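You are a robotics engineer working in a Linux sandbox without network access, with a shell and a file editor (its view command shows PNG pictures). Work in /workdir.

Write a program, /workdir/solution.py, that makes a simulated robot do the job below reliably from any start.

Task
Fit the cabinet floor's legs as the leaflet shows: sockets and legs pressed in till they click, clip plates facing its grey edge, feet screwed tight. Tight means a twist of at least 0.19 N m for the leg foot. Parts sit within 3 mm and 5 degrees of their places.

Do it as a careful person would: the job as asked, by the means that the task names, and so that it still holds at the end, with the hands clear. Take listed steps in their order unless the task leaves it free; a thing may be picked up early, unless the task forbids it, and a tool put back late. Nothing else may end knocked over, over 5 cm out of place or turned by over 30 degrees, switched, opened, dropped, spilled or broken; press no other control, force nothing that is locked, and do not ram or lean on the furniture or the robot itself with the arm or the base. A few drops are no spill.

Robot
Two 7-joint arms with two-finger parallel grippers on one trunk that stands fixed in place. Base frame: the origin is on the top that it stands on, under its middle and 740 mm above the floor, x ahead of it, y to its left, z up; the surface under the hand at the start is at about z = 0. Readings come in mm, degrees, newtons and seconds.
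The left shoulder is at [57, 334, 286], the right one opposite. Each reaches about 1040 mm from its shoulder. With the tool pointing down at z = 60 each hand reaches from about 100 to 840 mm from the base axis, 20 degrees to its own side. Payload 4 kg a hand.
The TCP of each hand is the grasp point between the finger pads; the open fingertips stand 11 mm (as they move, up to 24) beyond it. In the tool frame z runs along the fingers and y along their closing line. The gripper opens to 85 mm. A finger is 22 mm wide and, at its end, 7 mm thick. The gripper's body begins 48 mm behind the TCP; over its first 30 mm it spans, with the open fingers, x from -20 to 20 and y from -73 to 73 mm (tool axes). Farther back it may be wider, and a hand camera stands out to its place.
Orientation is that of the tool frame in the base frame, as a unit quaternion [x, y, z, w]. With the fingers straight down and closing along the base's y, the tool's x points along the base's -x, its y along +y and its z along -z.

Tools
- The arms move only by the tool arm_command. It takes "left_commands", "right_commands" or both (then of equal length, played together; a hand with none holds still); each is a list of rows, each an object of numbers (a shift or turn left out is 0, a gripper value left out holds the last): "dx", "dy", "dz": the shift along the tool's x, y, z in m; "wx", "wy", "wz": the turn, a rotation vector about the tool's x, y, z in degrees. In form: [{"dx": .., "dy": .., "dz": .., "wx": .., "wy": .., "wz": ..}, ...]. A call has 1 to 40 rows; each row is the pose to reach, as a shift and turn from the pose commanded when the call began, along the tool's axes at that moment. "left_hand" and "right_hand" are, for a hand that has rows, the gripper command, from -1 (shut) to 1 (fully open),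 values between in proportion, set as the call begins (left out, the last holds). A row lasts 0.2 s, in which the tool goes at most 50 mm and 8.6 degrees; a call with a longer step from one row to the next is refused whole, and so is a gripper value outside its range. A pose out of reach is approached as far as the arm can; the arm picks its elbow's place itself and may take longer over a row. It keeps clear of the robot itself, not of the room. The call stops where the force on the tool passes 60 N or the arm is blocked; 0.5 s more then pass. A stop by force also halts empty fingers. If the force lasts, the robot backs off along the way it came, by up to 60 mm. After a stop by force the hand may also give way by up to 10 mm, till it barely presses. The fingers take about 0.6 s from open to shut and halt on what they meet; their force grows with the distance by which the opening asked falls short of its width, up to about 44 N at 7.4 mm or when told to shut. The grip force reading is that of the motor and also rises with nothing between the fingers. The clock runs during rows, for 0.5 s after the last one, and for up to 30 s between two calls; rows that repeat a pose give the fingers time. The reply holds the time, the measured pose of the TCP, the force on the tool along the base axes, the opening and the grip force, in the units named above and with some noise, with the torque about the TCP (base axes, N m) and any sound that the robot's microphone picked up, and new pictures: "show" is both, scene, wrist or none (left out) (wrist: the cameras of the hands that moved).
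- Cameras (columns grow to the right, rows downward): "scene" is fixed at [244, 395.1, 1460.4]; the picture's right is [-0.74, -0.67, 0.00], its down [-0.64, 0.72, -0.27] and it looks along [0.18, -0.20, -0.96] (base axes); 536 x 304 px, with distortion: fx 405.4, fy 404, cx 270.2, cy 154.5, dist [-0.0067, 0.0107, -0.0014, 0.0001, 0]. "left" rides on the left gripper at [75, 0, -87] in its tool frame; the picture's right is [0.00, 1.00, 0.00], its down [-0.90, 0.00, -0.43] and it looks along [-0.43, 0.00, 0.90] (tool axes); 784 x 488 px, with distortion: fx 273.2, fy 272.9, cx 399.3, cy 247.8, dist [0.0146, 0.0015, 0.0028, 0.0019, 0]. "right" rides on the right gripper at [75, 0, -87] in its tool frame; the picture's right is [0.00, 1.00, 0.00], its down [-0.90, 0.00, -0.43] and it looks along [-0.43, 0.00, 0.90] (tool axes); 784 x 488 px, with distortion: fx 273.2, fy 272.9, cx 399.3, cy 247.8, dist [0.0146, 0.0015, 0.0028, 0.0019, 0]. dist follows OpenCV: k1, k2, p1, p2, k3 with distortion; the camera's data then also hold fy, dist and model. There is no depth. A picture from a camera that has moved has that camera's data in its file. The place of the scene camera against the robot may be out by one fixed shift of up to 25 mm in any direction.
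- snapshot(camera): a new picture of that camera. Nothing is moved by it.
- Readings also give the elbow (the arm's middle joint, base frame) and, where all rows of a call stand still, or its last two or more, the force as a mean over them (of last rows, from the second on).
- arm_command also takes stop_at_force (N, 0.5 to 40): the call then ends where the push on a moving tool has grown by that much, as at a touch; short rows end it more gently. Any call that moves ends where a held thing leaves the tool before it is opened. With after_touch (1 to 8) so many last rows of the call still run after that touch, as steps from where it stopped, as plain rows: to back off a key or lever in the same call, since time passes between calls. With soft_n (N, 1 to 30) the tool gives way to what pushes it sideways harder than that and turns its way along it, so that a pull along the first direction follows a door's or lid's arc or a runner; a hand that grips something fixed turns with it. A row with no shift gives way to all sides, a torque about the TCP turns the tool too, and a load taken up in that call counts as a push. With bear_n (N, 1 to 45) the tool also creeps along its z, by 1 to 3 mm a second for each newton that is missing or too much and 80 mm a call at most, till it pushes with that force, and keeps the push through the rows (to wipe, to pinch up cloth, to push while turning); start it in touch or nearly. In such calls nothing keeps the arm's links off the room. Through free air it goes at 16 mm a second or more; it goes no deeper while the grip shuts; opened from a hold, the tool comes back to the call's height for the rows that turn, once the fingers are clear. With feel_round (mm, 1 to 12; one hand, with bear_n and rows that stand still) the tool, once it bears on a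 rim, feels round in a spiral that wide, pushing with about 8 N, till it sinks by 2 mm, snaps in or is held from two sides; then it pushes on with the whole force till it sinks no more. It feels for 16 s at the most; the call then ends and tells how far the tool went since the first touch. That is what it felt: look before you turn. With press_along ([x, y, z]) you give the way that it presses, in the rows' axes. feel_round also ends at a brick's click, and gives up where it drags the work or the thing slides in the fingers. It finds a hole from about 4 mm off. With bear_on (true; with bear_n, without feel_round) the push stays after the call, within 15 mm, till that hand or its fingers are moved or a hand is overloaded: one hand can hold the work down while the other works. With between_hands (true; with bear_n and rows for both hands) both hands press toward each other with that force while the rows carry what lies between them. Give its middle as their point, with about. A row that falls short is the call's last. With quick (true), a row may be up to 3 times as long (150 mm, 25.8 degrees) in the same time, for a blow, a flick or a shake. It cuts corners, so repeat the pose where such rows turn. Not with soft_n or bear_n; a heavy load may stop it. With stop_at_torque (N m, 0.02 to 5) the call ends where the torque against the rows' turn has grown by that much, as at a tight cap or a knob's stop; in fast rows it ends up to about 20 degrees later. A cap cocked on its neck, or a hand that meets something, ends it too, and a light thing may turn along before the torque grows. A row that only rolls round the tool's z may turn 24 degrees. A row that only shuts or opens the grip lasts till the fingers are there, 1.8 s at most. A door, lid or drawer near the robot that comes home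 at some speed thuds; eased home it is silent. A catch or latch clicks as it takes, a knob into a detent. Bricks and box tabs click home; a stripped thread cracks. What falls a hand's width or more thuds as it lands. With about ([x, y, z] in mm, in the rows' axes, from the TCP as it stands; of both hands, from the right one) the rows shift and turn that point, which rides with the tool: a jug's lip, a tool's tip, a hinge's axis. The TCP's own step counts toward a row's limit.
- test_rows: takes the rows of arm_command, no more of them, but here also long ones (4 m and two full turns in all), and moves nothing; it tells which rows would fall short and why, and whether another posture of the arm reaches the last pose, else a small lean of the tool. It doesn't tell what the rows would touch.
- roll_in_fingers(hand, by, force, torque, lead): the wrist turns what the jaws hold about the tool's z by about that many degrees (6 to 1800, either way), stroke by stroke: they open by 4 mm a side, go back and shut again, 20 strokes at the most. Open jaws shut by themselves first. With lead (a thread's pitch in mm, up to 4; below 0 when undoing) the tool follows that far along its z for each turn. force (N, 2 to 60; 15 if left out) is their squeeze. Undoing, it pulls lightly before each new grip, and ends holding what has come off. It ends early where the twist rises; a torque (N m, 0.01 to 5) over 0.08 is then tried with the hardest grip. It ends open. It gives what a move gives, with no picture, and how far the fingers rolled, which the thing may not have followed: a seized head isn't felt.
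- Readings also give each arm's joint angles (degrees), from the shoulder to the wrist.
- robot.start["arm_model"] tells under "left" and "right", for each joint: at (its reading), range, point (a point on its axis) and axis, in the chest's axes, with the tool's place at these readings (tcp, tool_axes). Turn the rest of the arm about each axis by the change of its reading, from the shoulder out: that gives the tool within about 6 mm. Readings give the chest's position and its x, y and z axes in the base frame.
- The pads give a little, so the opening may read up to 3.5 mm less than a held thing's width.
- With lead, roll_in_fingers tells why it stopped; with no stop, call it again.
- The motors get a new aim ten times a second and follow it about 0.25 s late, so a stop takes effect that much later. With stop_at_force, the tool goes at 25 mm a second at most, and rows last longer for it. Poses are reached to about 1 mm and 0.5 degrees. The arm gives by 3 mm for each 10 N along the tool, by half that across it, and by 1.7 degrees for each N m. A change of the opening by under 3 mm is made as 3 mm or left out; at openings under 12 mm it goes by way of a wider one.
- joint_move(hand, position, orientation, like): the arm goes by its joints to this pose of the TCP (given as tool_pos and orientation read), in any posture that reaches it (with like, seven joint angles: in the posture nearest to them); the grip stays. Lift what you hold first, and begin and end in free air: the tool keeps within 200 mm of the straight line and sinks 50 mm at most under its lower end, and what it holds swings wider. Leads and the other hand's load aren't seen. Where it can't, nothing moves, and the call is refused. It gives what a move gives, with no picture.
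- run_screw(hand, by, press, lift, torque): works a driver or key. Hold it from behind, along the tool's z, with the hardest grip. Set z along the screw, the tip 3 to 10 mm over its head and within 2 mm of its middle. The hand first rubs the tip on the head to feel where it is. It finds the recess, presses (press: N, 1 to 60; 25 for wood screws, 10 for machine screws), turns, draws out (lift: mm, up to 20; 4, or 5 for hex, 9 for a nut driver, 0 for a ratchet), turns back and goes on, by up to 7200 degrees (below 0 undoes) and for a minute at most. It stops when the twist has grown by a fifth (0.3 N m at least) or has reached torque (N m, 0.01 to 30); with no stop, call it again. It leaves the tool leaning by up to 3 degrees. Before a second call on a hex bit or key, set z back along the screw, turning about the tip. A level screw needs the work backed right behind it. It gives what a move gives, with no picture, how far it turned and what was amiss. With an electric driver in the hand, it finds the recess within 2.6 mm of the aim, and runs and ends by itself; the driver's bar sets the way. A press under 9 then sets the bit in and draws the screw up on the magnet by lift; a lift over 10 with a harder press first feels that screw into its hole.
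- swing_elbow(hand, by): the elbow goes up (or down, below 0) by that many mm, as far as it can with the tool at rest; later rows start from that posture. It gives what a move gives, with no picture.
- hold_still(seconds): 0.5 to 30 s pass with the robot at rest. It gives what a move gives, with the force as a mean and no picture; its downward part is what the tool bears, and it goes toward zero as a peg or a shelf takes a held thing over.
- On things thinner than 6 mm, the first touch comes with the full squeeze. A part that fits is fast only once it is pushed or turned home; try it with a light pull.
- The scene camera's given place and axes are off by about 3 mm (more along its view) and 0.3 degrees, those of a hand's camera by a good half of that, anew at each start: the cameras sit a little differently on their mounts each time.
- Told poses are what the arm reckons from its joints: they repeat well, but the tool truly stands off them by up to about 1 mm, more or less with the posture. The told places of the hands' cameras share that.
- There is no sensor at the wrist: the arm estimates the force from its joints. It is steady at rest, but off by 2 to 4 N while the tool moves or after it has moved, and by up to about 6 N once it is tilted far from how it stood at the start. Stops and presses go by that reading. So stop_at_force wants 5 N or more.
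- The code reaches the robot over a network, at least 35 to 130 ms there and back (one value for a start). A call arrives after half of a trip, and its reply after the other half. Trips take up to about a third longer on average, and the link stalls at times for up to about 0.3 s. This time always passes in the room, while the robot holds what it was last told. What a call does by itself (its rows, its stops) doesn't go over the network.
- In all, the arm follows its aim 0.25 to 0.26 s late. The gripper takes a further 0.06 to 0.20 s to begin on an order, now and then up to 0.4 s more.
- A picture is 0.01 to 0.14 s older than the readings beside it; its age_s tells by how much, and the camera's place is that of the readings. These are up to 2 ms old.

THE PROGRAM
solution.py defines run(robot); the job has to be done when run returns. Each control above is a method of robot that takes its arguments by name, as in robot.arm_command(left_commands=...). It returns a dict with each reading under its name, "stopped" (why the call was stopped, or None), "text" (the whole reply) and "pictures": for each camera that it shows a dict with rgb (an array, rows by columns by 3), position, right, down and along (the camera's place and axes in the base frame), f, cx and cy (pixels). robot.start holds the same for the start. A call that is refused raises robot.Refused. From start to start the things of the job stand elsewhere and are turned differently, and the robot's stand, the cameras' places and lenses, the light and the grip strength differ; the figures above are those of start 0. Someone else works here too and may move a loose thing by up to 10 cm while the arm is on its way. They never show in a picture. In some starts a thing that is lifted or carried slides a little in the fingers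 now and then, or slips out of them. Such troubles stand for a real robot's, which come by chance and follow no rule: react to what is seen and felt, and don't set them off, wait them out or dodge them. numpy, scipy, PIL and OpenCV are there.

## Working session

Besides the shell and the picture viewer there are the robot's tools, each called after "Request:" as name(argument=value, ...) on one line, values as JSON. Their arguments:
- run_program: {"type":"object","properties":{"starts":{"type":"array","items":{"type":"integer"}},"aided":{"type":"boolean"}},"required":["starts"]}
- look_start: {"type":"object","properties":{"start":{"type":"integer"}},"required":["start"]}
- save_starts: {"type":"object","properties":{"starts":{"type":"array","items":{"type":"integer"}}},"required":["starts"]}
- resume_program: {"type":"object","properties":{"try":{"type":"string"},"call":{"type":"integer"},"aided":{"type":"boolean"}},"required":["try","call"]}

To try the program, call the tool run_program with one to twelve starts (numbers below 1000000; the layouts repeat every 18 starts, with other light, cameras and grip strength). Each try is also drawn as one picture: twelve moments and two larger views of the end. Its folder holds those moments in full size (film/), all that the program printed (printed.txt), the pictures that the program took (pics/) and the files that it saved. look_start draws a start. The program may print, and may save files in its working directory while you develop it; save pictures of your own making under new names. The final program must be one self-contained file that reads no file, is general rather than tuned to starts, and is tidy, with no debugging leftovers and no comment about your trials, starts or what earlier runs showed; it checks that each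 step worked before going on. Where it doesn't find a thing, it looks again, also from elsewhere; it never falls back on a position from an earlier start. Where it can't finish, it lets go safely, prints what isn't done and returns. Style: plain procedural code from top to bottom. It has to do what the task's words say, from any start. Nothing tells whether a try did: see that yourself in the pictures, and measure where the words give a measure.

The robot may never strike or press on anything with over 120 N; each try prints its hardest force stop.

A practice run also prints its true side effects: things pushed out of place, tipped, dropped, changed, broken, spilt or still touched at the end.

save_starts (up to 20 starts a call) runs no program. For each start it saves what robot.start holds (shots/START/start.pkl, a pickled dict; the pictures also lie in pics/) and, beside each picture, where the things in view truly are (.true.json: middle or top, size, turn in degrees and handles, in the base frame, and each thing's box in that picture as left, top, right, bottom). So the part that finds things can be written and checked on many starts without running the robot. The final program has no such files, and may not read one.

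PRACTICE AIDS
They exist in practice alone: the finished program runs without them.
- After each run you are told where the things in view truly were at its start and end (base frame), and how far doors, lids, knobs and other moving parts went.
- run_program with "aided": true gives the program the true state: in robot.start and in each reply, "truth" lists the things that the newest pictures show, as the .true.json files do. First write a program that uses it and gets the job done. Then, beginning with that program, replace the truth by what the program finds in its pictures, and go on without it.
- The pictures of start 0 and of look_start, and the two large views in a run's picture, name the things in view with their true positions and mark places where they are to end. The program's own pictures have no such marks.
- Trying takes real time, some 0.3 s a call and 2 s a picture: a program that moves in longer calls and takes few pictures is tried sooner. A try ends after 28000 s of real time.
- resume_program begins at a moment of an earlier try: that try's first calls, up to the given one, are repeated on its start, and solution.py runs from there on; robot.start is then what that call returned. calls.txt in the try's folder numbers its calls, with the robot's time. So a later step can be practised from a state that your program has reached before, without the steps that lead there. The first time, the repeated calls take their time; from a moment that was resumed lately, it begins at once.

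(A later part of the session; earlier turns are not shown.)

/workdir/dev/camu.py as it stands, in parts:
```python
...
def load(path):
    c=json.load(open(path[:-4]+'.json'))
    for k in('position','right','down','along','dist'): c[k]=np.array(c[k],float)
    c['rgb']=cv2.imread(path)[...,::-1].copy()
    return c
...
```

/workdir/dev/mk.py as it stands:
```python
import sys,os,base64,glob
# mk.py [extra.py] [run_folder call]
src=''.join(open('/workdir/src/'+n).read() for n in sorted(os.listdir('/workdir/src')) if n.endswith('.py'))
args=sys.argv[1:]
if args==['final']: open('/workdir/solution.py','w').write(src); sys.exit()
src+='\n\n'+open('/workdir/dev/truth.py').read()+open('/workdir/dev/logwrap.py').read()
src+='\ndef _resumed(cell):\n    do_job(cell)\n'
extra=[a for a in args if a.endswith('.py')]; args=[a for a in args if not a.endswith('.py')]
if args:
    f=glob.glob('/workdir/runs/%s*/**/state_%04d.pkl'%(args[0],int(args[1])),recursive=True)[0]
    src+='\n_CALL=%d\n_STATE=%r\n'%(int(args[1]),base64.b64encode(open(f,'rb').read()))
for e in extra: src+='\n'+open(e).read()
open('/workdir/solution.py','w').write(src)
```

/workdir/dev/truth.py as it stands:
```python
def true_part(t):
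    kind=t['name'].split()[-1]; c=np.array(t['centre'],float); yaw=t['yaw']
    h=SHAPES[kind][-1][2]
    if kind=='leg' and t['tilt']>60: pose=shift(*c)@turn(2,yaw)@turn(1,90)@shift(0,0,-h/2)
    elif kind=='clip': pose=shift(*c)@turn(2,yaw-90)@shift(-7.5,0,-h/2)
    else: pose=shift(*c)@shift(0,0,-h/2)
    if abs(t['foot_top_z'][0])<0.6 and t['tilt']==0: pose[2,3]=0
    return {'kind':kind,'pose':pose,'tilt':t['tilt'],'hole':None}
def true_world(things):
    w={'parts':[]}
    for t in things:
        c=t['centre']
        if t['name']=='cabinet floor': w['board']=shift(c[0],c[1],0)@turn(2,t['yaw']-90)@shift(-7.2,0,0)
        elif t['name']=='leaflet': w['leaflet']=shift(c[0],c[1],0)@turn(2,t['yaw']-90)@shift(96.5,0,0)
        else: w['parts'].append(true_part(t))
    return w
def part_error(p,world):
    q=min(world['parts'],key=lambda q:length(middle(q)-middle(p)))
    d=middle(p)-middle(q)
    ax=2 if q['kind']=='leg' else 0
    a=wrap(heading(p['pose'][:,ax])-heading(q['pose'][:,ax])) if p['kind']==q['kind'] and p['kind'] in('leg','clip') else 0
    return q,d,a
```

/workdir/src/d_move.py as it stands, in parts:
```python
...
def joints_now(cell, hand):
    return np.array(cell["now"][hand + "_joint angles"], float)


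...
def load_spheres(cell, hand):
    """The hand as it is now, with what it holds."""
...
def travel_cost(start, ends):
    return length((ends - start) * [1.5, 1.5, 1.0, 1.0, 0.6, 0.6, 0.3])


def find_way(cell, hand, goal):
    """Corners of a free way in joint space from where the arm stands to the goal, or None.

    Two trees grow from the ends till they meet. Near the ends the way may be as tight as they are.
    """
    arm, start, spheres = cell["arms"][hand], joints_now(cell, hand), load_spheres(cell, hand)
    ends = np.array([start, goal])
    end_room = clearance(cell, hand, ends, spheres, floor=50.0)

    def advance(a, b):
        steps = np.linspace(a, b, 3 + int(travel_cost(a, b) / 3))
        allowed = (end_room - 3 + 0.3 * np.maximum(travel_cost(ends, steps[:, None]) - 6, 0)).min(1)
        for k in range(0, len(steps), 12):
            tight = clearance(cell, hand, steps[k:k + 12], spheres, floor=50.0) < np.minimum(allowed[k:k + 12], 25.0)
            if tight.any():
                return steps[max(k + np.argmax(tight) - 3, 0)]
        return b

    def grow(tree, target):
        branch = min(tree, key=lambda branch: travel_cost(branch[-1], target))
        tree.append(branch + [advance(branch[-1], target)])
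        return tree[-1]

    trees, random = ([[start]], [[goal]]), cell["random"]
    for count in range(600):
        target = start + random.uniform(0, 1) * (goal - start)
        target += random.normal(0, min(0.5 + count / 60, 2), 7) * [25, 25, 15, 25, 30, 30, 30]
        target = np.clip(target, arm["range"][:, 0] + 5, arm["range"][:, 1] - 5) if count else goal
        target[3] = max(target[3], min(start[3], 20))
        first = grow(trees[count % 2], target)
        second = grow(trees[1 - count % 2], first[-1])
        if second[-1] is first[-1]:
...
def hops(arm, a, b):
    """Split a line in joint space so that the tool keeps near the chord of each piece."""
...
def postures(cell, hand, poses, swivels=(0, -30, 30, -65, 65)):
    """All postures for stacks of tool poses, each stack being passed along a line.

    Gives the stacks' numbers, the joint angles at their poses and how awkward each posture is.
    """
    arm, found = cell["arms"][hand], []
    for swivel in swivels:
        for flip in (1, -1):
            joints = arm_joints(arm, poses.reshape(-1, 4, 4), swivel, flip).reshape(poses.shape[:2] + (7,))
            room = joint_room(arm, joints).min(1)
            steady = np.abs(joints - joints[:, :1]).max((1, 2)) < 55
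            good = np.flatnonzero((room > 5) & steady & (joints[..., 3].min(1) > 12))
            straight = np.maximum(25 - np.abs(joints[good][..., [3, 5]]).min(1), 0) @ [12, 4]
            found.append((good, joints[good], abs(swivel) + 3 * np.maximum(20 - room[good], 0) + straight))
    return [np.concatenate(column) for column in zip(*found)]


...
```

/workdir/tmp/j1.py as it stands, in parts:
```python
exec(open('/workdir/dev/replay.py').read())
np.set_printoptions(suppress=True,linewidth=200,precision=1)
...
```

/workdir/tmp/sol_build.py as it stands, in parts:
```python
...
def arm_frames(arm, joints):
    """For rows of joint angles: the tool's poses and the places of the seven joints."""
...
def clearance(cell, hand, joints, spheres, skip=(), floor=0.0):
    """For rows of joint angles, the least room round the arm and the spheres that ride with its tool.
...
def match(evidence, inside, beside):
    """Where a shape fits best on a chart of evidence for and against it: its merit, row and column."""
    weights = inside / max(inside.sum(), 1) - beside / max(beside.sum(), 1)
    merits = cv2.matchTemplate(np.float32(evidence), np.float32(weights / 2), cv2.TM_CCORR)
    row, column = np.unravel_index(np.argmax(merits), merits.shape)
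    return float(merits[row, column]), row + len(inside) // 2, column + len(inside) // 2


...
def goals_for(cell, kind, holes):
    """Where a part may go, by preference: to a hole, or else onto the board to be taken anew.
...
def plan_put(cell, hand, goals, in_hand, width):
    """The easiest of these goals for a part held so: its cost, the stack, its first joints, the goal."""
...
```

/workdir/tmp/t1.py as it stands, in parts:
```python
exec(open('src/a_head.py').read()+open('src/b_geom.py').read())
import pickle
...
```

```bash
cd /workdir; for f in runs/*/log.txt; do grep -n REFUSED $f | sed "s|^|$f |" | cut -c1-60; done | awk '{print $1}' | uniq -c; python3 - <<'E'
import glob,re,numpy as np
for f in sorted(glob.glob('/workdir/runs/0[12]*/log.txt')):
    last={}; step=''; cross=[0,0]
    for l in open(f):
        if l.startswith('## ') and not l.startswith('## ->'): step=l.strip()[3:30]
        m=re.match(r'\d+ t\d+ (\w+) ([lr]) .*q (\[[^]]*\])',l)
        if m:
            q=eval(m.group(3))
            if m.group(1)=='joint' and m.group(2) in last and last[m.group(2)][5]*q[5]<0: cross[0]+=1
            last[m.group(2)]=q
        m=re.match(r'\s+REFUSED (\w+) (\w)\w+ \{.*?\} (\[[^]]*\]|None) (.*)',l)
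        if m: print(f[14:25],step,m.group(1),last.get(m.group(2)),np.round(eval(m.group(3))).astype(int).tolist() if m.group(3)!='None' else '',m.group(4)[:40])
    print(f[14:25],'accepted crossings',cross[0])
E
```

```text
      1 runs/010_start1/log.txt
     38 runs/020_start1/log.txt
      7 runs/023_start5/log.txt
010_start1/ accepted crossings 0
011_start1/ accepted crossings 0
012_start1/ accepted crossings 0
013_start1/ accepted crossings 0
014_start1/ accepted crossings 0
015_start1/ accepted crossings 0
016_start1/ accepted crossings 0
017_start1/ accepted crossings 0
019_start1/ accepted crossings 0
020_start1/ put_down right leg [0, 1, 2 joint_move [18, 34, -3, 112, 126, -57, 140] [40, 24, -1, 98, 73, 3, 53] it found no way there; nothing moved
020_start1/ put_down right leg [0, 1, 2 joint_move [35, 31, -3, 96, 94, -16, 80] [52, 28, -2, 79, 61, 24, 21] it found no way there; nothing moved
020_start1/ put_down right leg [0, 1, 2 joint_move [35, 31, -3, 96, 94, -16, 80] [32, 28, -11, 92, 69, -2, 32] it found no way there; nothing moved
020_start1/ put_down right leg [0, 1, 2 joint_move [35, 31, -3, 96, 94, -16, 80] [60, 21, -1, 62, 49, 33, 97] it found no way there; nothing moved
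020_start1/ put_down right leg [0, 1, 2 joint_move [35, 31, -3, 96, 94, -16, 80] [41, 6, -7, 68, 55, 37, 111] it found no way there; nothing moved
020_start1/ put_down right leg [0, 1, 2 joint_move [35, 31, -3, 96, 94, -16, 80] [49, 17, -2, 99, 52, 21, 88] it found no way there; nothing moved
020_start1/ put_down right leg [0, 1, 2 joint_move [37, 31, -4, 87, 92, -9, 54] [51, 29, -2, 72, 47, 44, -14] it found no way there; nothing moved
020_start1/ put_down right leg [0, 1, 2 joint_move [37, 31, -4, 87, 92, -9, 54] [55, 31, -2, 68, 46, 45, -14] it found no way there; nothing moved
020_start1/ put_down right leg [0, 1, 2 joint_move [37, 31, -4, 87, 92, -9, 54] [57, 29, -2, 73, 48, 38, -12] it found no way there; nothing moved
020_start1/ put_down right leg [0, 1, 2 joint_move [37, 31, -4, 87, 92, -9, 54] [50, 22, -2, 83, 44, 36, 4] it found no way there; nothing moved
020_start1/ put_down right leg [0, 1, 2 joint_move [37, 31, -4, 87, 92, -9, 54] [53, 20, -2, 85, 49, 41, -4] it found no way there; nothing moved
020_start1/ put_down right leg [0, 1, 2 joint_move [37, 31, -4, 87, 92, -9, 54] [48, 23, -2, 81, 43, 40, 88] it found no way there; nothing moved
020_start1/ put_down right leg [0, 1, 2 joint_move [37, 31, -4, 87, 92, -9, 54] [51, 24, -2, 80, 46, 43, -4] it found no way there; nothing moved
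020_start1/ put_down right leg [0, 1, 2 joint_move [37, 31, -4, 87, 92, -9, 54] [56, 31, -2, 68, 47, 43, -7] it found no way there; nothing moved
020_start1/ put_down right leg [0, 1, 2 joint_move [37, 31, -4, 87, 92, -9, 54] [50, 21, -2, 83, 46, 41, 0] it found no way there; nothing moved
020_start1/ put_down right leg [0, 1, 2 joint_move [37, 31, -4, 87, 92, -9, 54] [52, 31, -2, 69, 45, 42, -2] it found no way there; nothing moved
020_start1/ put_down right leg [0, 1, 2 joint_move [37, 31, -4, 87, 92, -9, 54] [50, 19, -2, 86, 45, 38, -9] it found no way there; nothing moved
020_start1/ put_down right leg [0, 1, 2 joint_move [37, 31, -4, 87, 92, -9, 54] [51, 28, -2, 73, 46, 43, -9] it found no way there; nothing moved
020_start1/ put_down right leg [0, 1, 2 joint_move [37, 31, -4, 87, 92, -9, 54] [49, 27, -2, 75, 46, 43, 91] it found no way there; nothing moved
020_start1/ put_down right leg [0, 1, 2 joint_move [37, 31, -4, 87, 92, -9, 54] [53, 24, -2, 79, 47, 40, -1] it found no way there; nothing moved
020_start1/ put_down right leg [0, 1, 2 joint_move [37, 31, -4, 87, 92, -9, 54] [51, 25, -2, 78, 46, 42, -1] it found no way there; nothing moved
020_start1/ put_down right leg [0, 1, 2 joint_move [37, 31, -4, 87, 92, -9, 54] [54, 22, -2, 82, 49, 42, -11] it found no way there; nothing moved
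020_start1/ put_down right leg [0, 1, 2 joint_move [37, 31, -4, 87, 92, -9, 54] [51, 29, -2, 71, 44, 43, -13] it found no way there; nothing moved
020_start1/ put_down right leg [0, 1, 2 joint_move [37, 31, -4, 87, 92, -9, 54] [53, 28, -2, 73, 45, 41, 4] it found no way there; nothing moved
020_start1/ put_down right leg [0, 1, 2 joint_move [37, 31, -4, 87, 92, -9, 54] [58, 29, -2, 73, 51, 41, -4] it found no way there; nothing moved
020_start1/ put_down right leg [0, 1, 2 joint_move [37, 31, -4, 87, 92, -9, 54] [52, 31, -2, 68, 47, 45, -8] it found no way there; nothing moved
020_start1/ put_down right leg [0, 1, 2 joint_move [37, 31, -4, 87, 92, -9, 54] [51, 30, -2, 70, 46, 46, 82] it found no way there; nothing moved
020_start1/ put_down right leg [0, 1, 2 joint_move [37, 31, -4, 87, 92, -9, 54] [51, 29, -2, 73, 49, 43, -3] it found no way there; nothing moved
020_start1/ put_down right leg [0, 1, 2 joint_move [37, 31, -4, 87, 92, -9, 54] [53, 30, -2, 70, 47, 44, 1] it found no way there; nothing moved
020_start1/ put_down right leg [0, 1, 2 joint_move [37, 31, -4, 87, 92, -9, 54] [52, 26, -2, 76, 46, 43, -15] it found no way there; nothing moved
020_start1/ put_down right leg [0, 1, 2 joint_move [37, 31, -4, 87, 92, -9, 54] [61, 26, -2, 80, 55, 43, -23] it found no way there; nothing moved
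020_start1/ put_down right leg [0, 1, 2 joint_move [37, 31, -4, 87, 92, -9, 54] [48, 29, -2, 74, 41, 35, 7] it found no way there; nothing moved
020_start1/ put_down right leg [0, 1, 2 joint_move [37, 31, -4, 87, 92, -9, 54] [55, 33, -2, 65, 50, 44, -9] it found no way there; nothing moved
020_start1/ put_down right leg [0, 1, 2 joint_move [37, 31, -4, 87, 92, -9, 54] [55, 20, -2, 85, 49, 35, 76] it found no way there; nothing moved
020_start1/ put_down right leg [0, 1, 2 joint_move [37, 31, -4, 87, 92, -9, 54] [35, 6, -3, 71, 94, 4, 31] it found no way there; nothing moved
020_start1/ put_down right leg [0, 1, 2 joint_move [37, 31, -4, 87, 92, -9, 54] [12, 4, -10, 105, 41, 10, 45] it found no way there; nothing moved
020_start1/ put_down right leg [0, 1, 2 joint_move [37, 31, -4, 87, 92, -9, 54] [50, 30, -2, 65, 55, 26, 81] it found no way there; nothing moved
020_start1/ put_down right leg [0, 1, 2 joint_move [37, 31, -4, 87, 92, -9, 54] [35, 4, 2, 93, 51, 23, 59] it found no way there; nothing moved
020_start1/ accepted crossings 4
021_start0/ accepted crossings 0
021_start12 accepted crossings 8
022_start12 accepted crossings 0
023_start10 accepted crossings 4
023_start5/ put_down right leg [0, 1, 2 joint_move [22, 18, 9, 140, 83, 20, 33] [35, 29, 5, 121, 90, -5, -15] it found no way there; nothing moved
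023_start5/ put_down right leg [0, 1, 2 joint_move [22, 18, 9, 140, 83, 20, 33] [35, 27, 6, 125, 86, -3, -2] it found no way there; nothing moved
023_start5/ put_down right leg [0, 1, 2 joint_move [22, 18, 9, 140, 83, 20, 33] [17, 27, 5, 124, 106, -20, -1] it found no way there; nothing moved
023_start5/ put_down right leg [2] joint_move [43, 27, -23, 126, -89, -18, 78] [39, 46, -11, 94, -74, 31, 12] it found no way there; nothing moved
023_start5/ put_down right leg [2] joint_move [43, 27, -23, 126, -89, -18, 78] [39, 46, -11, 94, -74, 31, 12] it found no way there; nothing moved
023_start5/ put_down right leg [2] joint_move [43, 27, -23, 126, -89, -18, 78] [39, 46, -11, 94, -74, 31, 12] it found no way there; nothing moved
023_start5/ put_down right leg [2] joint_move [43, 27, -23, 126, -89, -18, 78] [45, 31, 0, 110, -52, 33, 103] it found no way there; nothing moved
023_start5/ accepted crossings 4
```

```bash
cd /workdir; python3 - <<'E'
import glob,re,numpy as np
for f in sorted(glob.glob('/workdir/runs/02*/log.txt')):
    last={}; step=''
    for l in open(f):
        if l.startswith('## ') and not l.startswith('## ->'): step=l.strip()[3:26]
        m=re.match(r'(\d+) t(\d+) (\w+) ([lr]) .*-> (\[[^]]*\]).*gap ([\d.]+) q (\[[^]]*\])(.*)',l)
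        if m:
            q=eval(m.group(7)); h=m.group(4)
            if m.group(3)=='joint' and h in last and (last[h][0][5]*q[5]<0 or abs(q[5])<15): print(f[14:25],step,h,'dt',int(m.group(2))-t,last[h][0],q,m.group(6),np.round(eval(last[h][1])),np.round(eval(m.group(5))),m.group(8)[:60])
            last[h]=q,m.group(5); t=int(m.group(2))
E
```

```text
020_start1/ pick_up right leg[452.0 r dt 4 [77, 53, 0, 57, 0, 69, -108] [52, 47, -5, 81, 44, 8, -85] 30.0 [202. 286. 117.] [520. 295. 161.]  OFFPOSTURE[51.0, 48.0, -7.0, 81.0, 50.0, 8.0, -90.0] 
020_start1/ pick_up right leg[452.0 r dt 4 [52, 47, -5, 81, 44, 8, -85] [25, 42, -13, 105, 99, -52, -72] 30.0 [520. 295. 161.] [342. 181. 205.]   
020_start1/ put_down right leg [0,  r dt 3 [35, 31, -3, 96, 94, -16, 80] [37, 31, -4, 87, 92, -9, 54] 31.9 [565. 167. 276.] [605. 205. 355.]   
020_start1/ put_down right leg [0,  r dt 4 [13, 11, 1, 111, 77, -26, 49] [-12, 12, -2, 121, 51, 24, 55] 31.9 [618. -74. 406.] [ 504. -507.  228.]   
020_start1/ put_down right leg [0,  r dt 2 [49, 26, 2, 121, 64, 15, 12] [64, 27, 4, 106, 74, -9, -1] 31.9 [449. -21. 135.] [338. 266. 248.]  OFFPOSTURE[67.0, 27.0, 7.0, 106.0, 76.0, -10.0, -3.0] 
020_start1/ press_home leg hole 2 r dt 4 [52, 42, 1, 110, 57, -42, -28] [58, 50, 0, 73, 29, 22, -54] 48.5 [331. 269. 164.] [512. 296. 142.]   
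021_start12 pick_up right leg[337.7 r dt 3 [-44, 7, 0, 99, 38, 51, -41] [-37, 18, 1, 103, 73, 12, -32] 30.0 [ 313. -773.  383.] [ 539. -773.  352.]   
021_start12 pick_up right leg[337.7 r dt 2 [-37, 18, 1, 103, 73, 12, -32] [-32, 29, 0, 108, 112, -28, -26] 30.0 [ 539. -773.  352.] [ 614. -513.  185.]   
021_start12 press_home leg hole 2 r dt 4 [39, 40, -1, 94, 124, -54, 118] [50, 40, -2, 83, 77, 2, 114] 48.4 [335. 173. 169.] [554. 285. 267.]  OFFPOSTURE[51.0, 40.0, -2.0, 83.0, 69.0, 2.0, 122.0] 
021_start12 pick_up right leg[224.4 r dt 3 [6, 2, 18, 85, 82, 29, 96] [-48, -8, 15, 115, 100, -22, 69] 0.0 [ 620. -594.  722.] [ 388. -742.  510.]  OFFPOSTURE[-53.0, -8.0, 11.0, 115.0, 99.0, -23.0, 69.0] 
021_start12 press_home leg hole 0 r dt 4 [50, 37, 1, 101, 122, -56, 126] [63, 37, 2, 91, 64, 3, 119] 48.4 [208. 175. 169.] [424. 318. 241.]  OFFPOSTURE[62.0, 37.0, 0.0, 90.0, 61.0, 4.0, 123.0] 
021_start12 pick_up right leg[224.3 r dt 3 [7, 7, -17, 115, 38, 27, 95] [-46, 24, -10, 121, 90, -14, 50] 0.0 [ 546. -214.  296.] [ 528. -571.  176.]   
021_start12 press_home leg hole 1 r dt 4 [29, 17, -2, 124, 151, -57, 139] [44, 12, -2, 125, 77, -6, 113] 48.4 [207. -90. 171.] [400.  60. 244.]   
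021_start12 press_home leg hole 1 r dt 5 [44, 12, -2, 125, 77, -6, 113] [59, 7, -2, 126, 1, 46, 89] 48.4 [400.  60. 244.] [199. -85. 177.]   
021_start12 pick_up right clip[204. r dt 3 [53, -15, 24, 89, 78, 23, 103] [61, 4, 24, 77, 96, -2, 108] 58.0 [ 571. -239.  813.] [561.  82. 806.]   
021_start12 pick_up right clip[204. r dt 4 [-14, -15, 1, 131, 39, -51, 138] [-32, -10, 0, 113, 20, 19, 127] 58.0 [ 513. -298.  646.] [ 460. -626.  472.]   
023_start10 pick_up left socket[974 l dt 3 [35, 50, -2, 72, -38, 21, 112] [28, 62, 0, 53, -85, -9, 95] 30.0 [ 649. -202.  175.] [909. -67. 230.]   
023_start10 press_home socket hole  l dt 4 [48, 41, -1, 100, -66, -22, 12] [32, 30, 0, 108, 1, 41, -3] 57.6 [ 589. -125.  162.] [415. 102. 103.]   
023_start10 put_down right leg [0] r dt 4 [27, 35, -1, 103, -48, 29, 88] [33, 40, -2, 99, -56, 10, 32] 31.5 [496.  32. 126.] [574.  79. 125.]   
023_start10 put_down right leg [0] r dt 4 [33, 40, -2, 99, -56, 10, 32] [41, 44, 2, 94, -65, -6, -23] 31.5 [574.  79. 125.] [634. 105. 132.]   
023_start10 press_home leg hole 0 r dt 4 [52, 52, -1, 85, -85, -44, -128] [35, 23, 2, 90, -45, 24, -126] 48.0 [665. 102. 166.] [582. 118. 354.]   
023_start5/ pick_up left leg[98.7,  l dt 3 [-20, 7, -9, 98, -22, 41, -6] [11, 20, -15, 101, -42, -9, -3] 57.0 [597. 366. 381.] [700.  72. 404.]   
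023_start5/ pick_up left leg[101.6, l dt 4 [75, 25, -1, 121, -97, -25, 123] [59, 31, -2, 116, -48, 40, 124] 47.7 [ 308. -123.  167.] [125. -99. 113.]   
023_start5/ pick_up right leg[313.3 r dt 4 [56, 30, -1, 100, 1, 49, -13] [48, 28, -16, 114, -43, 14, 31] 48.3 [314.  56. 142.] [255. 171. 160.]   
023_start5/ pick_up right leg[313.3 r dt 3 [48, 28, -16, 114, -43, 14, 31] [40, 25, -29, 129, -86, -21, 73] 48.3 [255. 171. 160.] [310.  51. 133.]   
023_start5/ put_down right leg [2] r dt 4 [43, 27, -23, 126, -89, -18, 78] [41, 29, 1, 116, -55, 34, 110] 31.4 [332.  62. 126.] [309.  72. 131.]   
```

```bash
cd /workdir; cat > tmp/j2.py <<'E'
exec(open('/workdir/dev/replay.py').read())
from scipy.spatial.transform import Slerp
np.set_printoptions(suppress=True,linewidth=200,precision=3)
def feats(arm,a,b):
    q=np.linspace(a,b,31); T,P=arm_frames(arm,q)
    J=[]
    for i in range(7):
        T2=arm_frames(arm,q+0.1*np.eye(7)[i])[0]
        J.append(np.c_[(T2-T)[:,:3,3]/1000,Rotation.from_matrix(T2[:,:3,:3]@np.swapaxes(T[:,:3,:3],1,2)).as_rotvec()]/np.radians(0.1))
    sv=np.linalg.svd(np.stack(J,2),compute_uv=False)[:,-1]
    R=Rotation.from_matrix(T[:,:3,:3]); dev=np.degrees((Slerp([0,1],R[[0,-1]])(np.linspace(0,1,31)).inv()*R).magnitude()).max()
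    g=T[:,2,:3]; ang=lambda u,v:np.degrees(np.arccos(np.clip((u*v).sum(-1),-1,1)))
    return sv.min(),np.hypot(np.abs(q[:,4])-90,q[:,5]).min(),dev,(ang(g,g[0])+ang(g,g[-1])-ang(g[0],g[-1])).max(),T[:,0,3].max()
rows=[]
for f in sorted(glob.glob('/workdir/runs/02*/log.txt')):
    last={}; step=''; cell=pickle.load(open(sorted(glob.glob(f[:-7]+'state_*'))[0],'rb'))
    for l in open(f):
        if l.startswith('## ') and not l.startswith('## ->'): step=l.strip()[3:11]
        m=re.match(r'(\d+) t(\d+) (\w+) ([lr]) .*q (\[[^]]*\])',l)
        if m:
            q=eval(m.group(5)); h=m.group(4)
            if m.group(3)=='joint' and h in last: rows.append((feats(cell['arms']['left' if h=='l' else 'right'],last[h],q),'ok',step,f[14:25],last[h],q))
            last[h]=q
        m=re.match(r'\s+REFUSED (\w+) (\w+) \{.*?\} (\[[^]]*\]|None) (.*)',l)
        if m: rows.append((feats(cell['arms'][m.group(2)],last[m.group(2)[0]],eval(m.group(3))),'REFUSED',step,f[14:25],last[m.group(2)[0]],np.round(eval(m.group(3))).astype(int).tolist()))
rows.sort(key=lambda r:r[0][0]); n=0
for r in rows[:90]:
    n+=r[4]==[37,31,-4,87,92,-9,54] and r[1]=='REFUSED'
    if r[4]==[37,31,-4,87,92,-9,54] and n%6: continue
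    print(np.array(r[0]),*r[1:])
print(len(rows),[round(r[0][0],3) for r in rows if r[1]=='REFUSED'][-5:])
E
python3 tmp/j2.py
```

```text
[  0.001   2.202   4.941   0.073 619.997] ok pick_up  021_start12 [6, 2, 18, 85, 82, 29, 96] [-48, -8, 15, 115, 100, -22, 69]
[  0.002   3.701   0.736   0.385 582.121] ok pick_up  021_start12 [53, -15, 24, 89, 78, 23, 103] [61, 4, 24, 77, 96, -2, 108]
[  0.003   1.791   4.754   1.463 499.828] REFUSED put_down 023_start5/ [22, 18, 9, 140, 83, 20, 33] [35, 29, 5, 121, 90, -5, -15]
[  0.005   3.952   4.9     0.908 493.956] REFUSED put_down 023_start5/ [22, 18, 9, 140, 83, 20, 33] [17, 27, 5, 124, 106, -20, -1]
[  0.006   4.214   3.236   0.665 483.848] REFUSED put_down 023_start5/ [22, 18, 9, 140, 83, 20, 33] [35, 27, 6, 125, 86, -3, -2]
[  0.007   3.795   3.445   3.35  626.735] ok pick_up  021_start12 [-37, 18, 1, 103, 73, 12, -32] [-32, 29, 0, 108, 112, -28, -26]
[  0.007   6.325   1.002   0.597 559.827] ok pick_up  021_start12 [61, 4, 24, 77, 96, -2, 108] [69, 24, 25, 64, 119, -28, 108]
[  0.008   4.291   1.203   5.288 624.18 ] REFUSED put_down 020_start1/ [37, 31, -4, 87, 92, -9, 54] [54, 22, -2, 82, 49, 42, -11]
[  0.008   4.473   1.78    6.629 654.527] REFUSED put_down 020_start1/ [37, 31, -4, 87, 92, -9, 54] [51, 29, -2, 72, 47, 44, -14]
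[  0.009   4.721   2.503   5.699 626.659] REFUSED put_down 020_start1/ [37, 31, -4, 87, 92, -9, 54] [57, 29, -2, 73, 48, 38, -12]
[  0.009   4.903   6.457   5.22  613.817] REFUSED put_down 020_start1/ [37, 31, -4, 87, 92, -9, 54] [55, 20, -2, 85, 49, 35, 76]
[  0.01    6.259  10.362   5.37  640.873] REFUSED put_down 020_start1/ [35, 31, -3, 96, 94, -16, 80] [41, 6, -7, 68, 55, 37, 111]
[  0.011   6.123   6.867   3.591 372.431] REFUSED put_down 023_start5/ [43, 27, -23, 126, -89, -18, 78] [39, 46, -11, 94, -74, 31, 12]
[  0.011   6.123   6.867   3.591 372.431] REFUSED put_down 023_start5/ [43, 27, -23, 126, -89, -18, 78] [39, 46, -11, 94, -74, 31, 12]
[  0.011   6.123   6.867   3.591 372.431] REFUSED put_down 023_start5/ [43, 27, -23, 126, -89, -18, 78] [39, 46, -11, 94, -74, 31, 12]
[  0.011   5.514   3.421   5.313 654.862] REFUSED put_down 020_start1/ [37, 31, -4, 87, 92, -9, 54] [48, 29, -2, 74, 41, 35, 7]
[  0.013   7.108   3.977   2.837 605.464] REFUSED put_down 020_start1/ [35, 31, -3, 96, 94, -16, 80] [52, 28, -2, 79, 61, 24, 21]
[  0.014   7.828  10.13    8.02  607.041] REFUSED put_down 020_start1/ [35, 31, -3, 96, 94, -16, 80] [60, 21, -1, 62, 49, 33, 97]
[  0.014  14.318   7.936   6.293 404.477] ok press_ho 021_start12 [44, 12, -2, 125, 77, -6, 113] [59, 7, -2, 126, 1, 46, 89]
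[  0.014 124.085   0.328   0.005 684.655] ok screw_ho 021_start0/ [32, 68, 3, 6, -9, 94, -153] [24, 31, 3, 51, -5, 92, -151]
[  0.016   9.463   5.889   0.067 305.122] ok pick_up  023_start5/ [75, 25, -1, 121, -97, -25, 123] [59, 31, -2, 116, -48, 40, 124]
[  0.017  10.687   2.068   3.082 330.363] ok put_down 023_start5/ [43, 27, -23, 126, -89, -18, 78] [41, 29, 1, 116, -55, 34, 110]
[  0.017   8.673   5.979   3.975 559.328] ok press_ho 021_start12 [39, 40, -1, 94, 124, -54, 118] [50, 40, -2, 83, 77, 2, 114]
[  0.018  10.296   0.956   2.354 908.148] ok pick_up  023_start10 [35, 50, -2, 72, -38, 21, 112] [28, 62, 0, 53, -85, -9, 95]
[  0.018  10.995   6.466   3.898 603.83 ] ok pick_up  021_start12 [7, 7, -17, 115, 38, 27, 95] [-46, 24, -10, 121, 90, -14, 50]
[  0.018   9.449   4.54    4.092 574.357] REFUSED put_down 020_start1/ [35, 31, -3, 96, 94, -16, 80] [49, 17, -2, 99, 52, 21, 88]
[  0.019  10.959  15.102   1.352 591.427] REFUSED put_down 020_start1/ [18, 34, -3, 112, 126, -57, 140] [40, 24, -1, 98, 73, 3, 53]
[  0.019  11.344   3.591   6.209 328.177] REFUSED put_down 023_start5/ [43, 27, -23, 126, -89, -18, 78] [45, 31, 0, 110, -52, 33, 103]
[  0.019  12.387   7.69   10.876 395.165] ok press_ho 021_start12 [29, 17, -2, 124, 151, -57, 139] [44, 12, -2, 125, 77, -6, 113]
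[  0.019  23.53    4.436   0.431 650.958] ok put_down 020_start1/ [13, 11, 1, 111, 77, -26, 49] [-12, 12, -2, 121, 51, 24, 55]
[  0.025  10.296   0.426   0.135 925.274] ok pick_up  023_start10 [28, 62, 0, 53, -85, -9, 95] [27, 72, -3, 47, -96, -26, 84]
[  0.026  13.153  10.19    1.221 568.538] ok press_ho 021_start12 [50, 40, -2, 83, 77, 2, 114] [61, 40, -5, 72, 16, 58, 126]
[  0.026  11.793   1.465   1.28  609.071] REFUSED put_down 020_start1/ [35, 31, -3, 96, 94, -16, 80] [32, 28, -11, 92, 69, -2, 32]
[  0.028  18.236   2.01    0.001 446.054] ok put_down 020_start1/ [49, 26, 2, 121, 64, 15, 12] [64, 27, 4, 106, 74, -9, -1]
[  0.031   9.22    0.673   0.042 609.91 ] ok put_down 020_start1/ [35, 31, -3, 96, 94, -16, 80] [37, 31, -4, 87, 92, -9, 54]
[  0.034  16.472   7.379   8.907 426.852] ok press_ho 021_start12 [50, 37, 1, 101, 122, -56, 126] [63, 37, 2, 91, 64, 3, 119]
[  0.036  18.358   1.999   0.082 342.322] ok put_down 020_start1/ [64, 27, 4, 106, 74, -9, -1] [52, 44, 2, 110, 55, -44, -25]
[  0.037  18.834   6.34    2.51  310.897] ok pick_up  023_start5/ [48, 28, -16, 114, -43, 14, 31] [40, 25, -29, 129, -86, -21, 73]
[  0.039 120.967   1.184   0.085 680.633] ok screw_ho 023_start10 [32, 64, 1, 16, -7, 88, -153] [19, -5, 3, 95, 0, 90, -150]
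[  0.041  14.      4.877   0.267 527.98 ] ok pick_up  021_start12 [-46, 24, -10, 121, 90, -14, 50] [-94, 40, 1, 128, 138, -56, 9]
[  0.044 129.449   0.068   0.017 676.445] ok screw_ho 023_start10 [26, 62, 0, 18, 0, 99, -11] [26, 63, -1, 24, 1, 94, 4]
[  0.044  62.58    4.237   0.331 550.225] ok pick_up  021_start12 [-14, -15, 1, 131, 39, -51, 138] [-32, -10, 0, 113, 20, 19, 127]
[  0.045  20.809   3.186   1.677 534.847] ok pick_up  021_start12 [-44, 7, 0, 99, 38, 51, -41] [-37, 18, 1, 103, 73, 12, -32]
[  0.047  21.19    1.518   0.329 423.181] ok put_down 023_start5/ [30, 34, 3, 136, 72, 45, 14] [22, 18, 9, 140, 83, 20, 33]
[  0.047  21.19    5.778   7.044 452.249] ok put_down 023_start5/ [22, 18, 9, 140, 83, 20, 33] [31, 22, 4, 116, 16, 37, 3]
[  0.048  26.646   7.433   5.972 672.865] ok press_ho 023_start10 [52, 52, -1, 85, -85, -44, -128] [35, 23, 2, 90, -45, 24, -126]
[  0.05   25.044   1.248   0.529 669.011] ok put_down 023_start10 [41, 44, 2, 94, -65, -6, -23] [45, 49, -1, 89, -75, -26, -75]
[  0.05   25.71    1.806   0.335 634.769] ok put_down 023_start10 [33, 40, -2, 99, -56, 10, 32] [41, 44, 2, 94, -65, -6, -23]
[  0.05   26.173  10.519   1.252 433.451] ok press_ho 021_start12 [63, 37, 2, 91, 64, 3, 119] [76, 36, 2, 80, -1, 64, 121]
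[  0.051  88.73    3.953   0.907 678.631] ok put_down 023_start10 [58, 45, 4, 64, -22, 57, -41] [26, 62, 0, 21, 0, 96, -11]
[  0.051 127.279   1.454   2.143 687.844] ok press_ho 021_start0/ [18, -5, 3, 95, 0, 90, -118] [25, 65, -2, 21, 2, 94, -86]
[  0.051 100.265   1.624   0.014 678.916] ok pick_up  023_start10 [25, 63, -2, 21, 1, 96, -4] [44, 30, 2, 105, 12, 63, -22]
[  0.052  38.419  12.413  10.062 954.819] ok put_down 021_start0/ [27, 80, -6, 28, 66, 30, -72] [74, 64, 3, 58, 68, 105, -120]
[  0.053  34.015   7.563   5.235 965.091] ok put_down 023_start10 [23, 80, -15, 29, -104, -31, 107] [53, 57, 1, 68, -110, -72, 47]
[  0.054  16.492   8.154   2.27  562.929] ok put_down 020_start1/ [18, 34, -3, 112, 126, -57, 140] [35, 31, -3, 96, 94, -16, 80]
[  0.056 112.004   0.117   0.101 685.901] ok pick_up  021_start0/ [25, 64, -1, 23, 1, 93, -86] [25, 47, -1, 64, 1, 68, -28]
[  0.056  88.142  10.872   9.447 979.896] ok put_down 021_start0/ [9, 76, 2, 23, -10, 37, 12] [-13, 54, -2, 38, -27, 92, 92]
[  0.056  48.836   3.356   0.056 702.382] ok pick_up  023_start5/ [-20, 7, -9, 98, -22, 41, -6] [11, 20, -15, 101, -42, -9, -3]
[  0.058 101.139   1.925   3.351 682.354] ok put_down 021_start0/ [64, 54, 1, 56, -17, 70, -87] [32, 62, 2, 24, -9, 81, -151]
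[  0.058 126.59    1.629   1.487 690.146] ok press_ho 023_start10 [18, -5, 4, 95, 0, 90, -140] [25, 64, -2, 24, 2, 91, -86]
[  0.06  125.208   1.231   1.213 346.776] ok  022_start12 [62, 44, 0, 36, -2, 94, -88] [72, 51, -1, 25, -4, 91, -10]
[  0.06  125.208   0.258   0.002 501.728] ok pick_up  022_start12 [72, 51, -1, 25, -4, 91, -10] [42, 37, 0, 42, -4, 91, -9]
999 [np.float64(0.018), np.float64(0.019), np.float64(0.019), np.float64(0.019), np.float64(0.026)]
```

```bash
cd /workdir; python3 - <<'E'
s=open('src/d_move.py').read()
s=s.replace('''    Two trees grow from the ends till they meet. Near the ends the way may be as tight as they are.
    """
    arm, start, spheres = cell["arms"][hand], joints_now(cell, hand), load_spheres(cell, hand)
    ends = np.array([start, goal])
    end_room = clearance(cell, hand, ends, spheres, floor=50.0)

    def advance(a, b):
        steps = np.linspace(a, b, 3 + int(travel_cost(a, b) / 3))
        allowed = (end_room - 3 + 0.3 * np.maximum(travel_cost(ends, steps[:, None]) - 6, 0)).min(1)
        for k in range(0, len(steps), 12):
            tight = clearance(cell, hand, steps[k:k + 12], spheres, floor=50.0) < np.minimum(allowed[k:k + 12], 25.0)
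            if tight.any():
                return steps[max(k + np.argmax(tight) - 3, 0)]
        return b
''','''    Two trees grow from the ends till they meet. Near the ends the way may be as tight as they are.
    With a load the arm does not pass its wrist's singular posture, so that is kept clear of too.
    """
    arm, start, spheres = cell["arms"][hand], joints_now(cell, hand), load_spheres(cell, hand)

    def rooms(joints):
        wrist = wrist_room(joints) if cell["held"][hand] else np.full(len(joints), np.inf)
        return np.column_stack([clearance(cell, hand, joints, spheres, floor=50.0), wrist])

    ends = np.array([start, goal])
    end_rooms = rooms(ends)

    def advance(a, b):
        steps = np.linspace(a, b, 3 + int(travel_cost(a, b) / 3))
        allowed = (end_rooms - 3 + 0.3 * np.maximum(travel_cost(ends, steps[:, None]) - 6, 0)[..., None]).min(1)
        for k in range(0, len(steps), 12):
            tight = (rooms(steps[k:k + 12]) < np.minimum(allowed[k:k + 12], 25.0)).any(1)
            if tight.any():
                return steps[max(k + np.argmax(tight) - 3, 0)]
        return b
''')
s=s.replace('''            good = np.flatnonzero((room > 5) & steady & (joints[..., 3].min(1) > 12))
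''','''            good = np.flatnonzero((room > 5) & steady & (joints[..., 3].min(1) > 12) & (wrist_room(joints).min(1) > 20))
''')
open('src/d_move.py','w').write(s)
s=open('src/b_geom.py').read()
s=s.rstrip('\n')+'''


def wrist_room(joints):
    """How far the wrist is from its singular posture: stretched, with its bend across the elbow's."""
    return np.hypot(np.abs(joints[..., 4]) - 90, joints[..., 5])
'''
open('src/b_geom.py','w').write(s)
E
cat tmp/p1.py; cat > tmp/j3.py <<'E'
exec(open('/workdir/dev/replay.py').read())
np.set_printoptions(suppress=True,linewidth=200,precision=0)
for f in ['runs/023_start5/state_0151.pkl','runs/023_start5/state_0276.pkl']:
    cell=pickle.load(open(f,'rb')); part=cell['held']['right']; cell['setbacks']=0; part['misses']=0
    holes=[0,1,2,3] if '151' in f else [2]
    for goals in goals_for(cell,'leg',holes):
        c,_,joints,goal=plan_put(cell,'right',goals,part['in_hand'],32)
        if goal is not None: break
    t=time.time(); way=find_way(cell,'right',joints); print(c,goal[0],time.time()-t); print(np.array(way))
    print(np.array([arm_frames(cell['arms']['right'],h)[0][0,:3,3] for a,b in zip(way,way[1:]) for h in hops(cell['arms']['right'],a,b)]))
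E
python3 tmp/j3.py
```

```text
exec(open('/workdir/dev/lib.py').read())
def fake_go(cell,hand,goal):
    o=HANDS[hand=='left']
    if cell['busy']==o: fake_go(cell,o,rest_posture(cell,o))
    cell['busy']=hand
    way=find_way(cell,hand,goal)
    if way is None: print('[NO WAY]',end='')
    elif len(way)>2:
        extra=sum(travel_cost(a,b) for a,b in zip(way,way[1:]))-travel_cost(way[0],way[-1])
        print('[v%d+%d]'%(len(way)-2,extra),end='')
    cell['now'][hand+'_joint angles']=np.array(goal); return True
S.go_to=fake_go
for s in [int(a) for a in sys.argv[1:]] or STARTS:
    cell,st,truth=shot_cell(s); t0=time.time()
    print('\n==',s,len(cell['parts']),end=' ')
    for h in HANDS: fold_away(cell,h)
    print([cell['rest'][h][0].round() for h in HANDS])
    for kind in PLACES:
        holes=list(PLACES[kind]); n=0
        while holes and loose_parts(cell,kind) and n<9:
            n+=1; t=time.time(); plan=plan_pick(cell,kind,holes)
            if plan is None: print(kind,'NO PLAN',[middle(p).round() for p in loose_parts(cell,kind)],holes,end=''); break
            hand,part,grip,width,joints=plan
            cell['now'][hand+'_finger_gap']=width+16
            fake_go(cell,hand,joints); forget(cell,part)
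            lean=round(np.degrees(np.arctan2(grip[2,0],-grip[2,2])))
            cell['held'][hand]=dict(part,in_hand=np.linalg.inv(grip))
            for goals in goals_for(cell,kind,holes):
                c,stack,j,goal=plan_put(cell,hand,goals,np.linalg.inv(grip),width)
                if goal is not None: break
            fake_go(cell,hand,j); cell['held'][hand]=None
            print('%s:%s%+d>%s(%.0f,%.1fs)'%(kind[0],hand[0],lean,'STAGE' if goal[0] is None else goal[0],c,time.time()-t),end=' ')
            new={'kind':kind,'hole':goal[0],'pose':stack[1]@np.linalg.inv(grip)}
            cell['parts'].append(new)
            if goal[0] is not None:
                holes.remove(goal[0])
                if kind=='foot': print('screw',[round(max(screwing_room(cell,h,new),-99)) for h in HANDS],end=' ')
        print()
20.008847639139944 3 0.6979489326477051
[[ 22.  18.   9. 140.  83.  20.  33.]
 [  0.  13. -16. 136. 125.  21.  33.]
 [ 11.  33.   0. 117. 120. -54. -38.]]
[[ 523. -292.  212.]
 [ 382.  -47.  150.]]
35.283822092127814 2 0.7776234149932861
[[ 43.  27. -23. 126. -89. -18.  78.]
 [ 31.  27. -17.  93. -63. -10.  86.]
 [ 35.  65.   0.  62. -60.  79. -53.]]
[[607. 162. 383.]
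 [523. 258. 221.]
 [390. 223. 122.]]
```

```bash
cd /workdir; (timeout 560 python3 tmp/p1.py 0 1 3 4 5 6 7 8 > tmp/pa.txt 2>&1 &) ; timeout 560 python3 tmp/p1.py 9 10 12 13 14 15 16 17 > tmp/pb.txt 2>&1; sleep 15; cat tmp/pa.txt tmp/pb.txt | sed -E 's/,[0-9.]+s\)/)/g; s/np.float64//g; s/screw \[[^]]*\]//g' | tr '\n' ' ' | sed 's/==/\n==/g' | cut -c1-520
```

```text
 
== 0 14 [(-50.0), (15.0)] s:l+0>0(10) s:l-30>2(8) [v1+0][v1+3]s:l+45>3(20) [v1+8]s:l+60>1(27)  [v1+40]l:l-45>1(18) [v1+11]l:r+45>3(17) [v1+2][v1+7]l:r+90>STAGE(19) l:l+45>0(16) [v1+11][v1+40]l:l-110>STAGE(20) l:r+45>2(15)  [v1+23][v1+2]c:r+0>1(17) [v1+0][v1+7]c:r+30>STAGE(11) c:l+0>0(17)  [v2+3]f:l+0>3(18)  [v1+41]f:r+0>1(19)  [v1+9]f:r-15>2(23)  f:r-15>0(29)    
== 1 14 [(-50.0), (-50.0)] s:l+0>3(9) s:l-15>2(29) s:l-30>1(32) [v3+199][v1+91]s:l-30>0(75)  [v1+1]l:l-45>1(18) [v1+1]l:l-45>3(21) [v2+29][v1+12]l:l-45>2(28) [v1+4][v1+61]l:l+60>0(57)  [v1+26][v1+1]c:l+0>1(33) [v1+1]c:l-30>0(49)  f:l+0>3(13)  f:l+0>1(15)  f:l+0>2(70)  [v1+0]f:l-30>0(50)    
== 3 14 [(-50.0), (-50.0)] s:l+0>3(32) s:l+0>1(30) s:l-15>2(19) s:l-15>0(52)  [v2+1]l:l-45>3(18) [v1+0]l:l-45>1(34) [v1+11][v1+26]l:r+45>2(19) [v2+166]l:l-60>0(40)  [v2+31][v1+10]c:l+0>1(24) [v1+0]c:l-30>0(16)  [v1+0]f:l+0>1(17)  f:l+0>3(12)  [v1+12]f:l+0>2(34)  [v1+0][v1+1]f:l-15>0(54)    
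== 4 14 [(-50.0), (-50.0)] s:l+15>2(17) s:l-15>3(23) s:l-30>0(29) s:l-30>1(16)  [v1+0]l:r-45>3(23) [v1+1][v1+0]l:r-45>1(23) [v1+21][v1+58]l:r-45>2(21) [v2+22]l:l-90>STAGE(22) l:l-45>0(17)  [v2+25]c:l+0>1(41) [v1+20][v1+3]c:l-15>0(47)  [v1+0]f:l+0>1(9)  f:l+0>3(19)  [v1+2]f:l+0>2(37)  f:r+0>0(40)    
== 5 14 [(-50.0), (-50.0)] s:l+0>2(24) s:l-15>3(25) s:l-30>0(9) [v1+0]s:l-30>1(49)  [v1+13]l:l-45>1(19) [v1+13][v1+47]l:l-45>3(24) [v1+1]l:r+45>2(48) [v2+0]l:r-60>0(23)  [v1+6]c:l+0>1(38) [v1+0]c:l-15>0(66)  f:l+0>3(11)  f:l+0>1(19)  f:l+0>2(39)  [v1+4][v1+13]f:l-15>0(39)    
== 6 14 [(-50.0), (-50.0)] s:r+0>2(9) s:r+0>0(10) s:r+0>3(34) [v1+13]s:r-30>1(30)  [v1+28]l:r-45>3(24) [v1+24][v2+29][v1+1]l:l-45>1(21) [v1+0][v1+5]l:r-60>0(70) [v1+0][v1+7]l:l-110>STAGE(17) [v1+0]l:l-45>2(25)  [v1+31][v1+0]c:l+0>1(37) c:r+0>0(22)  [v1+0]f:r+0>3(17)  [v1+12]f:r+0>2(29)  f:r-30>1(26)  f:r-30>0(15)    
== 7 14 [(-50.0), (-50.0)] [v1+3]s:r+0>0(11) s:r-15>2(7) [v1+16]s:r-30>3(21) [v1+1][v1+4]s:r-45>1(21)  [v1+8][v1+39]l:r-45>0(17) [v1+4][v1+0]l:r+45>3(16) [v1+31]l:r-60>2(18) [v1+38][v1+150]l:r-60>1(45)  [v1+7]c:l+0>1(32) [v1+0]c:l-15>0(53)  f:l+0>3(14)  f:l+0>1(12)  f:l-15>2(35)  f:l+15>0(66)    
== 8 11 [(-50.0), (-50.0)] s:l+0>3(32) s:l-15>2(12) s:l-30>0(22)  l:l-45>3(16) [v2+21][v2+10]l:l-45>1(22) [v1+3][v1+3]l:l-60>2(21) [v1+6][v1+12]l:l-60>0(33)  [v1+16]c:l+0>1(41) [v1+0]c:l-15>0(58)  [v1+0]f:l+0>3(10)  f:l+0>1(28)    
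== 9 14 [(-50.0), (-50.0)] s:l+0>3(40) s:l+0>2(37) s:l-15>1(35) s:l-30>0(37)  [v1+14][v1+84]l:l-45>3(24) [v1+24][v2+64]l:l-45>2(17) [v1+49][v2+29]l:l-45>1(24) [v1+0][v4+37]l:l+60>0(48)  [v2+39][v1+2]c:l+0>1(26) [v1+21]c:l-15>0(58)  f:l+0>3(25)  f:l+0>1(10)  f:l+0>2(36)  f:l-15>0(68)    
== 10 14 [(-50.0), (15.0)] s:r+0>2(11) s:r-15>0(7) [v1+4]s:r-30>3(19) [v1+3][v1+18]s:r+60>1(20)  [v1+0][v1+3]l:r+60>1(15) [v2+5][v2+118]l:l+45>2(19) [v3+27][v1+22]l:l-90>STAGE(23) l:r-45>3(17) [v1+17][v1+31]l:r-110>STAGE(15) [v1+3][v1+3]l:r-60>0(30)  c:l+0>0(15) [v1+6]c:r+15>1(66)  f:r+0>3(10)  f:r+0>1(9)  [v1+26]f:r-15>2(26)  f:r-15>0(30)    
== 12 12 [(-50.0), (-50.0)] s:l+0>3(25) [v1+0][v1+117]s:l+15>1(16)  l:l-45>3(19) [v1+14]l:r-45>2(33) [v1+19]l:r-45>0(43) [v1+3]l:r-30>1(75)  [v2+4]c:l+0>1(43) [v1+0]c:l-30>0(50)  [v1+1]f:l+0>1(10)  [v1+1][v2+12]f:l+0>3(20)  [v1+10]f:l-15>2(26)  f:l+15>0(69)    
== 13 13 [(-50.0), (-50.0)] s:l+0>3(35) s:l+0>2(40) s:l-15>1(34) s:l-30>0(23)  l:l-45>1(18) [v1+36][v1+73]l:l-45>2(17) [v1+0]l:l-60>3(22) [v1+13]l:r+45>0(27)  [v1+4]c:l+0>1(61)  f:l+0>3(26)  f:l+0>1(13)  f:l+0>2(37)  f:l-30>0(17)    
== 14 14 [(-50.0), (-50.0)] [v1+9]s:l+0>3(32) s:l-15>1(9) s:l-15>2(26) s:l-15>0(51)  [v1+2]l:l-45>3(18) [v1+27][v1+45]l:l-60>0(19) [v3+26][v1+37]l:l-60>2(19) l:r+45>1(26)  [v1+27][v1+16]c:r+30>1(39) [v1+0]c:l-30>0(44)  [v1+0]f:l+0>1(17)  f:l+0>3(15)  [v1+3]f:l-15>2(30)  [v1+7]f:l-30>0(37)    
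== 15 13 [(-50.0), (-50.0)] s:l+15>2(28) s:l+0>3(33) s:l-30>0(38)  [v1+15]l:l-45>3(19) [v1+5]l:l-45>1(20) [v1+6]l:r+45>2(38) [v1+11]l:l-45>0(27)  [v2+15]c:l+0>1(32) c:l-15>0(57)  [v1+0]f:l+0>3(10)  f:l+0>1(10)  f:l+0>2(47)  [v1+0][v1+0]f:l-30>0(22)    
== 16 14 [(-50.0), (-50.0)] s:l+0>3(41) s:l+0>1(24) s:l-15>2(16) s:l-15>0(71)  [v1+9][v1+69]l:l-45>2(19) [v1+3]l:l-60>3(17) l:r-45>1(26) [v2+31][v1+13][v3+124]l:l-60>0(64)  [v1+5][v2+7]c:l+0>1(36) [v1+2][v1+6]c:l-15>0(62)  f:l+0>1(18)  f:l-15>3(19)  f:l-15>2(33)  f:l-15>0(49)    
== 17 14 [(-50.0), (-50.0)] s:l+0>3(39) s:l+0>2(41) s:l-15>1(34) s:l-30>0(23)  [v1+3]l:l-45>3(20) [v1+1]l:l+45>1(21) [v1+44][v1+27]l:r-45>0(22) [v2+13]l:l-60>2(67)  [v1+0]c:l+0>1(63) [v1+7][v1+32]c:l-15>0(54)  f:l+0>3(27)  f:l+0>1(11)  f:l+0>2(42)  [v1+2][v1+2]f:l+15>0(67)   
```

```bash
cd /workdir; python3 dev/mk.py; cat > dev/sum.sh <<'E'
#!/bin/bash
# sum.sh RUN : anomalies of each try
for d in /workdir/runs/$1*; do echo "== $(basename $d): $(tr '\n' ';' < $d/printed.txt | cut -c1-300)"; grep -n "^## \|NO WAY\|REFUSED\|Trace\|insert False\|top False\|real time\|force on the tool passed\|blocked\|thud\|crack" $d/log.txt | awk '/## ->.*FAILED/{print prev " => FAILED"} /## [a-z]/{prev=$0} /NO WAY|REFUSED|Trace|False|NO PLAN|real time|passed|blocked|thud|crack/{print} /locate_board/{if(n++)print}' | cut -c1-${2:-170}; done
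E
chmod +x dev/sum.sh
```

```text
(no output)
```

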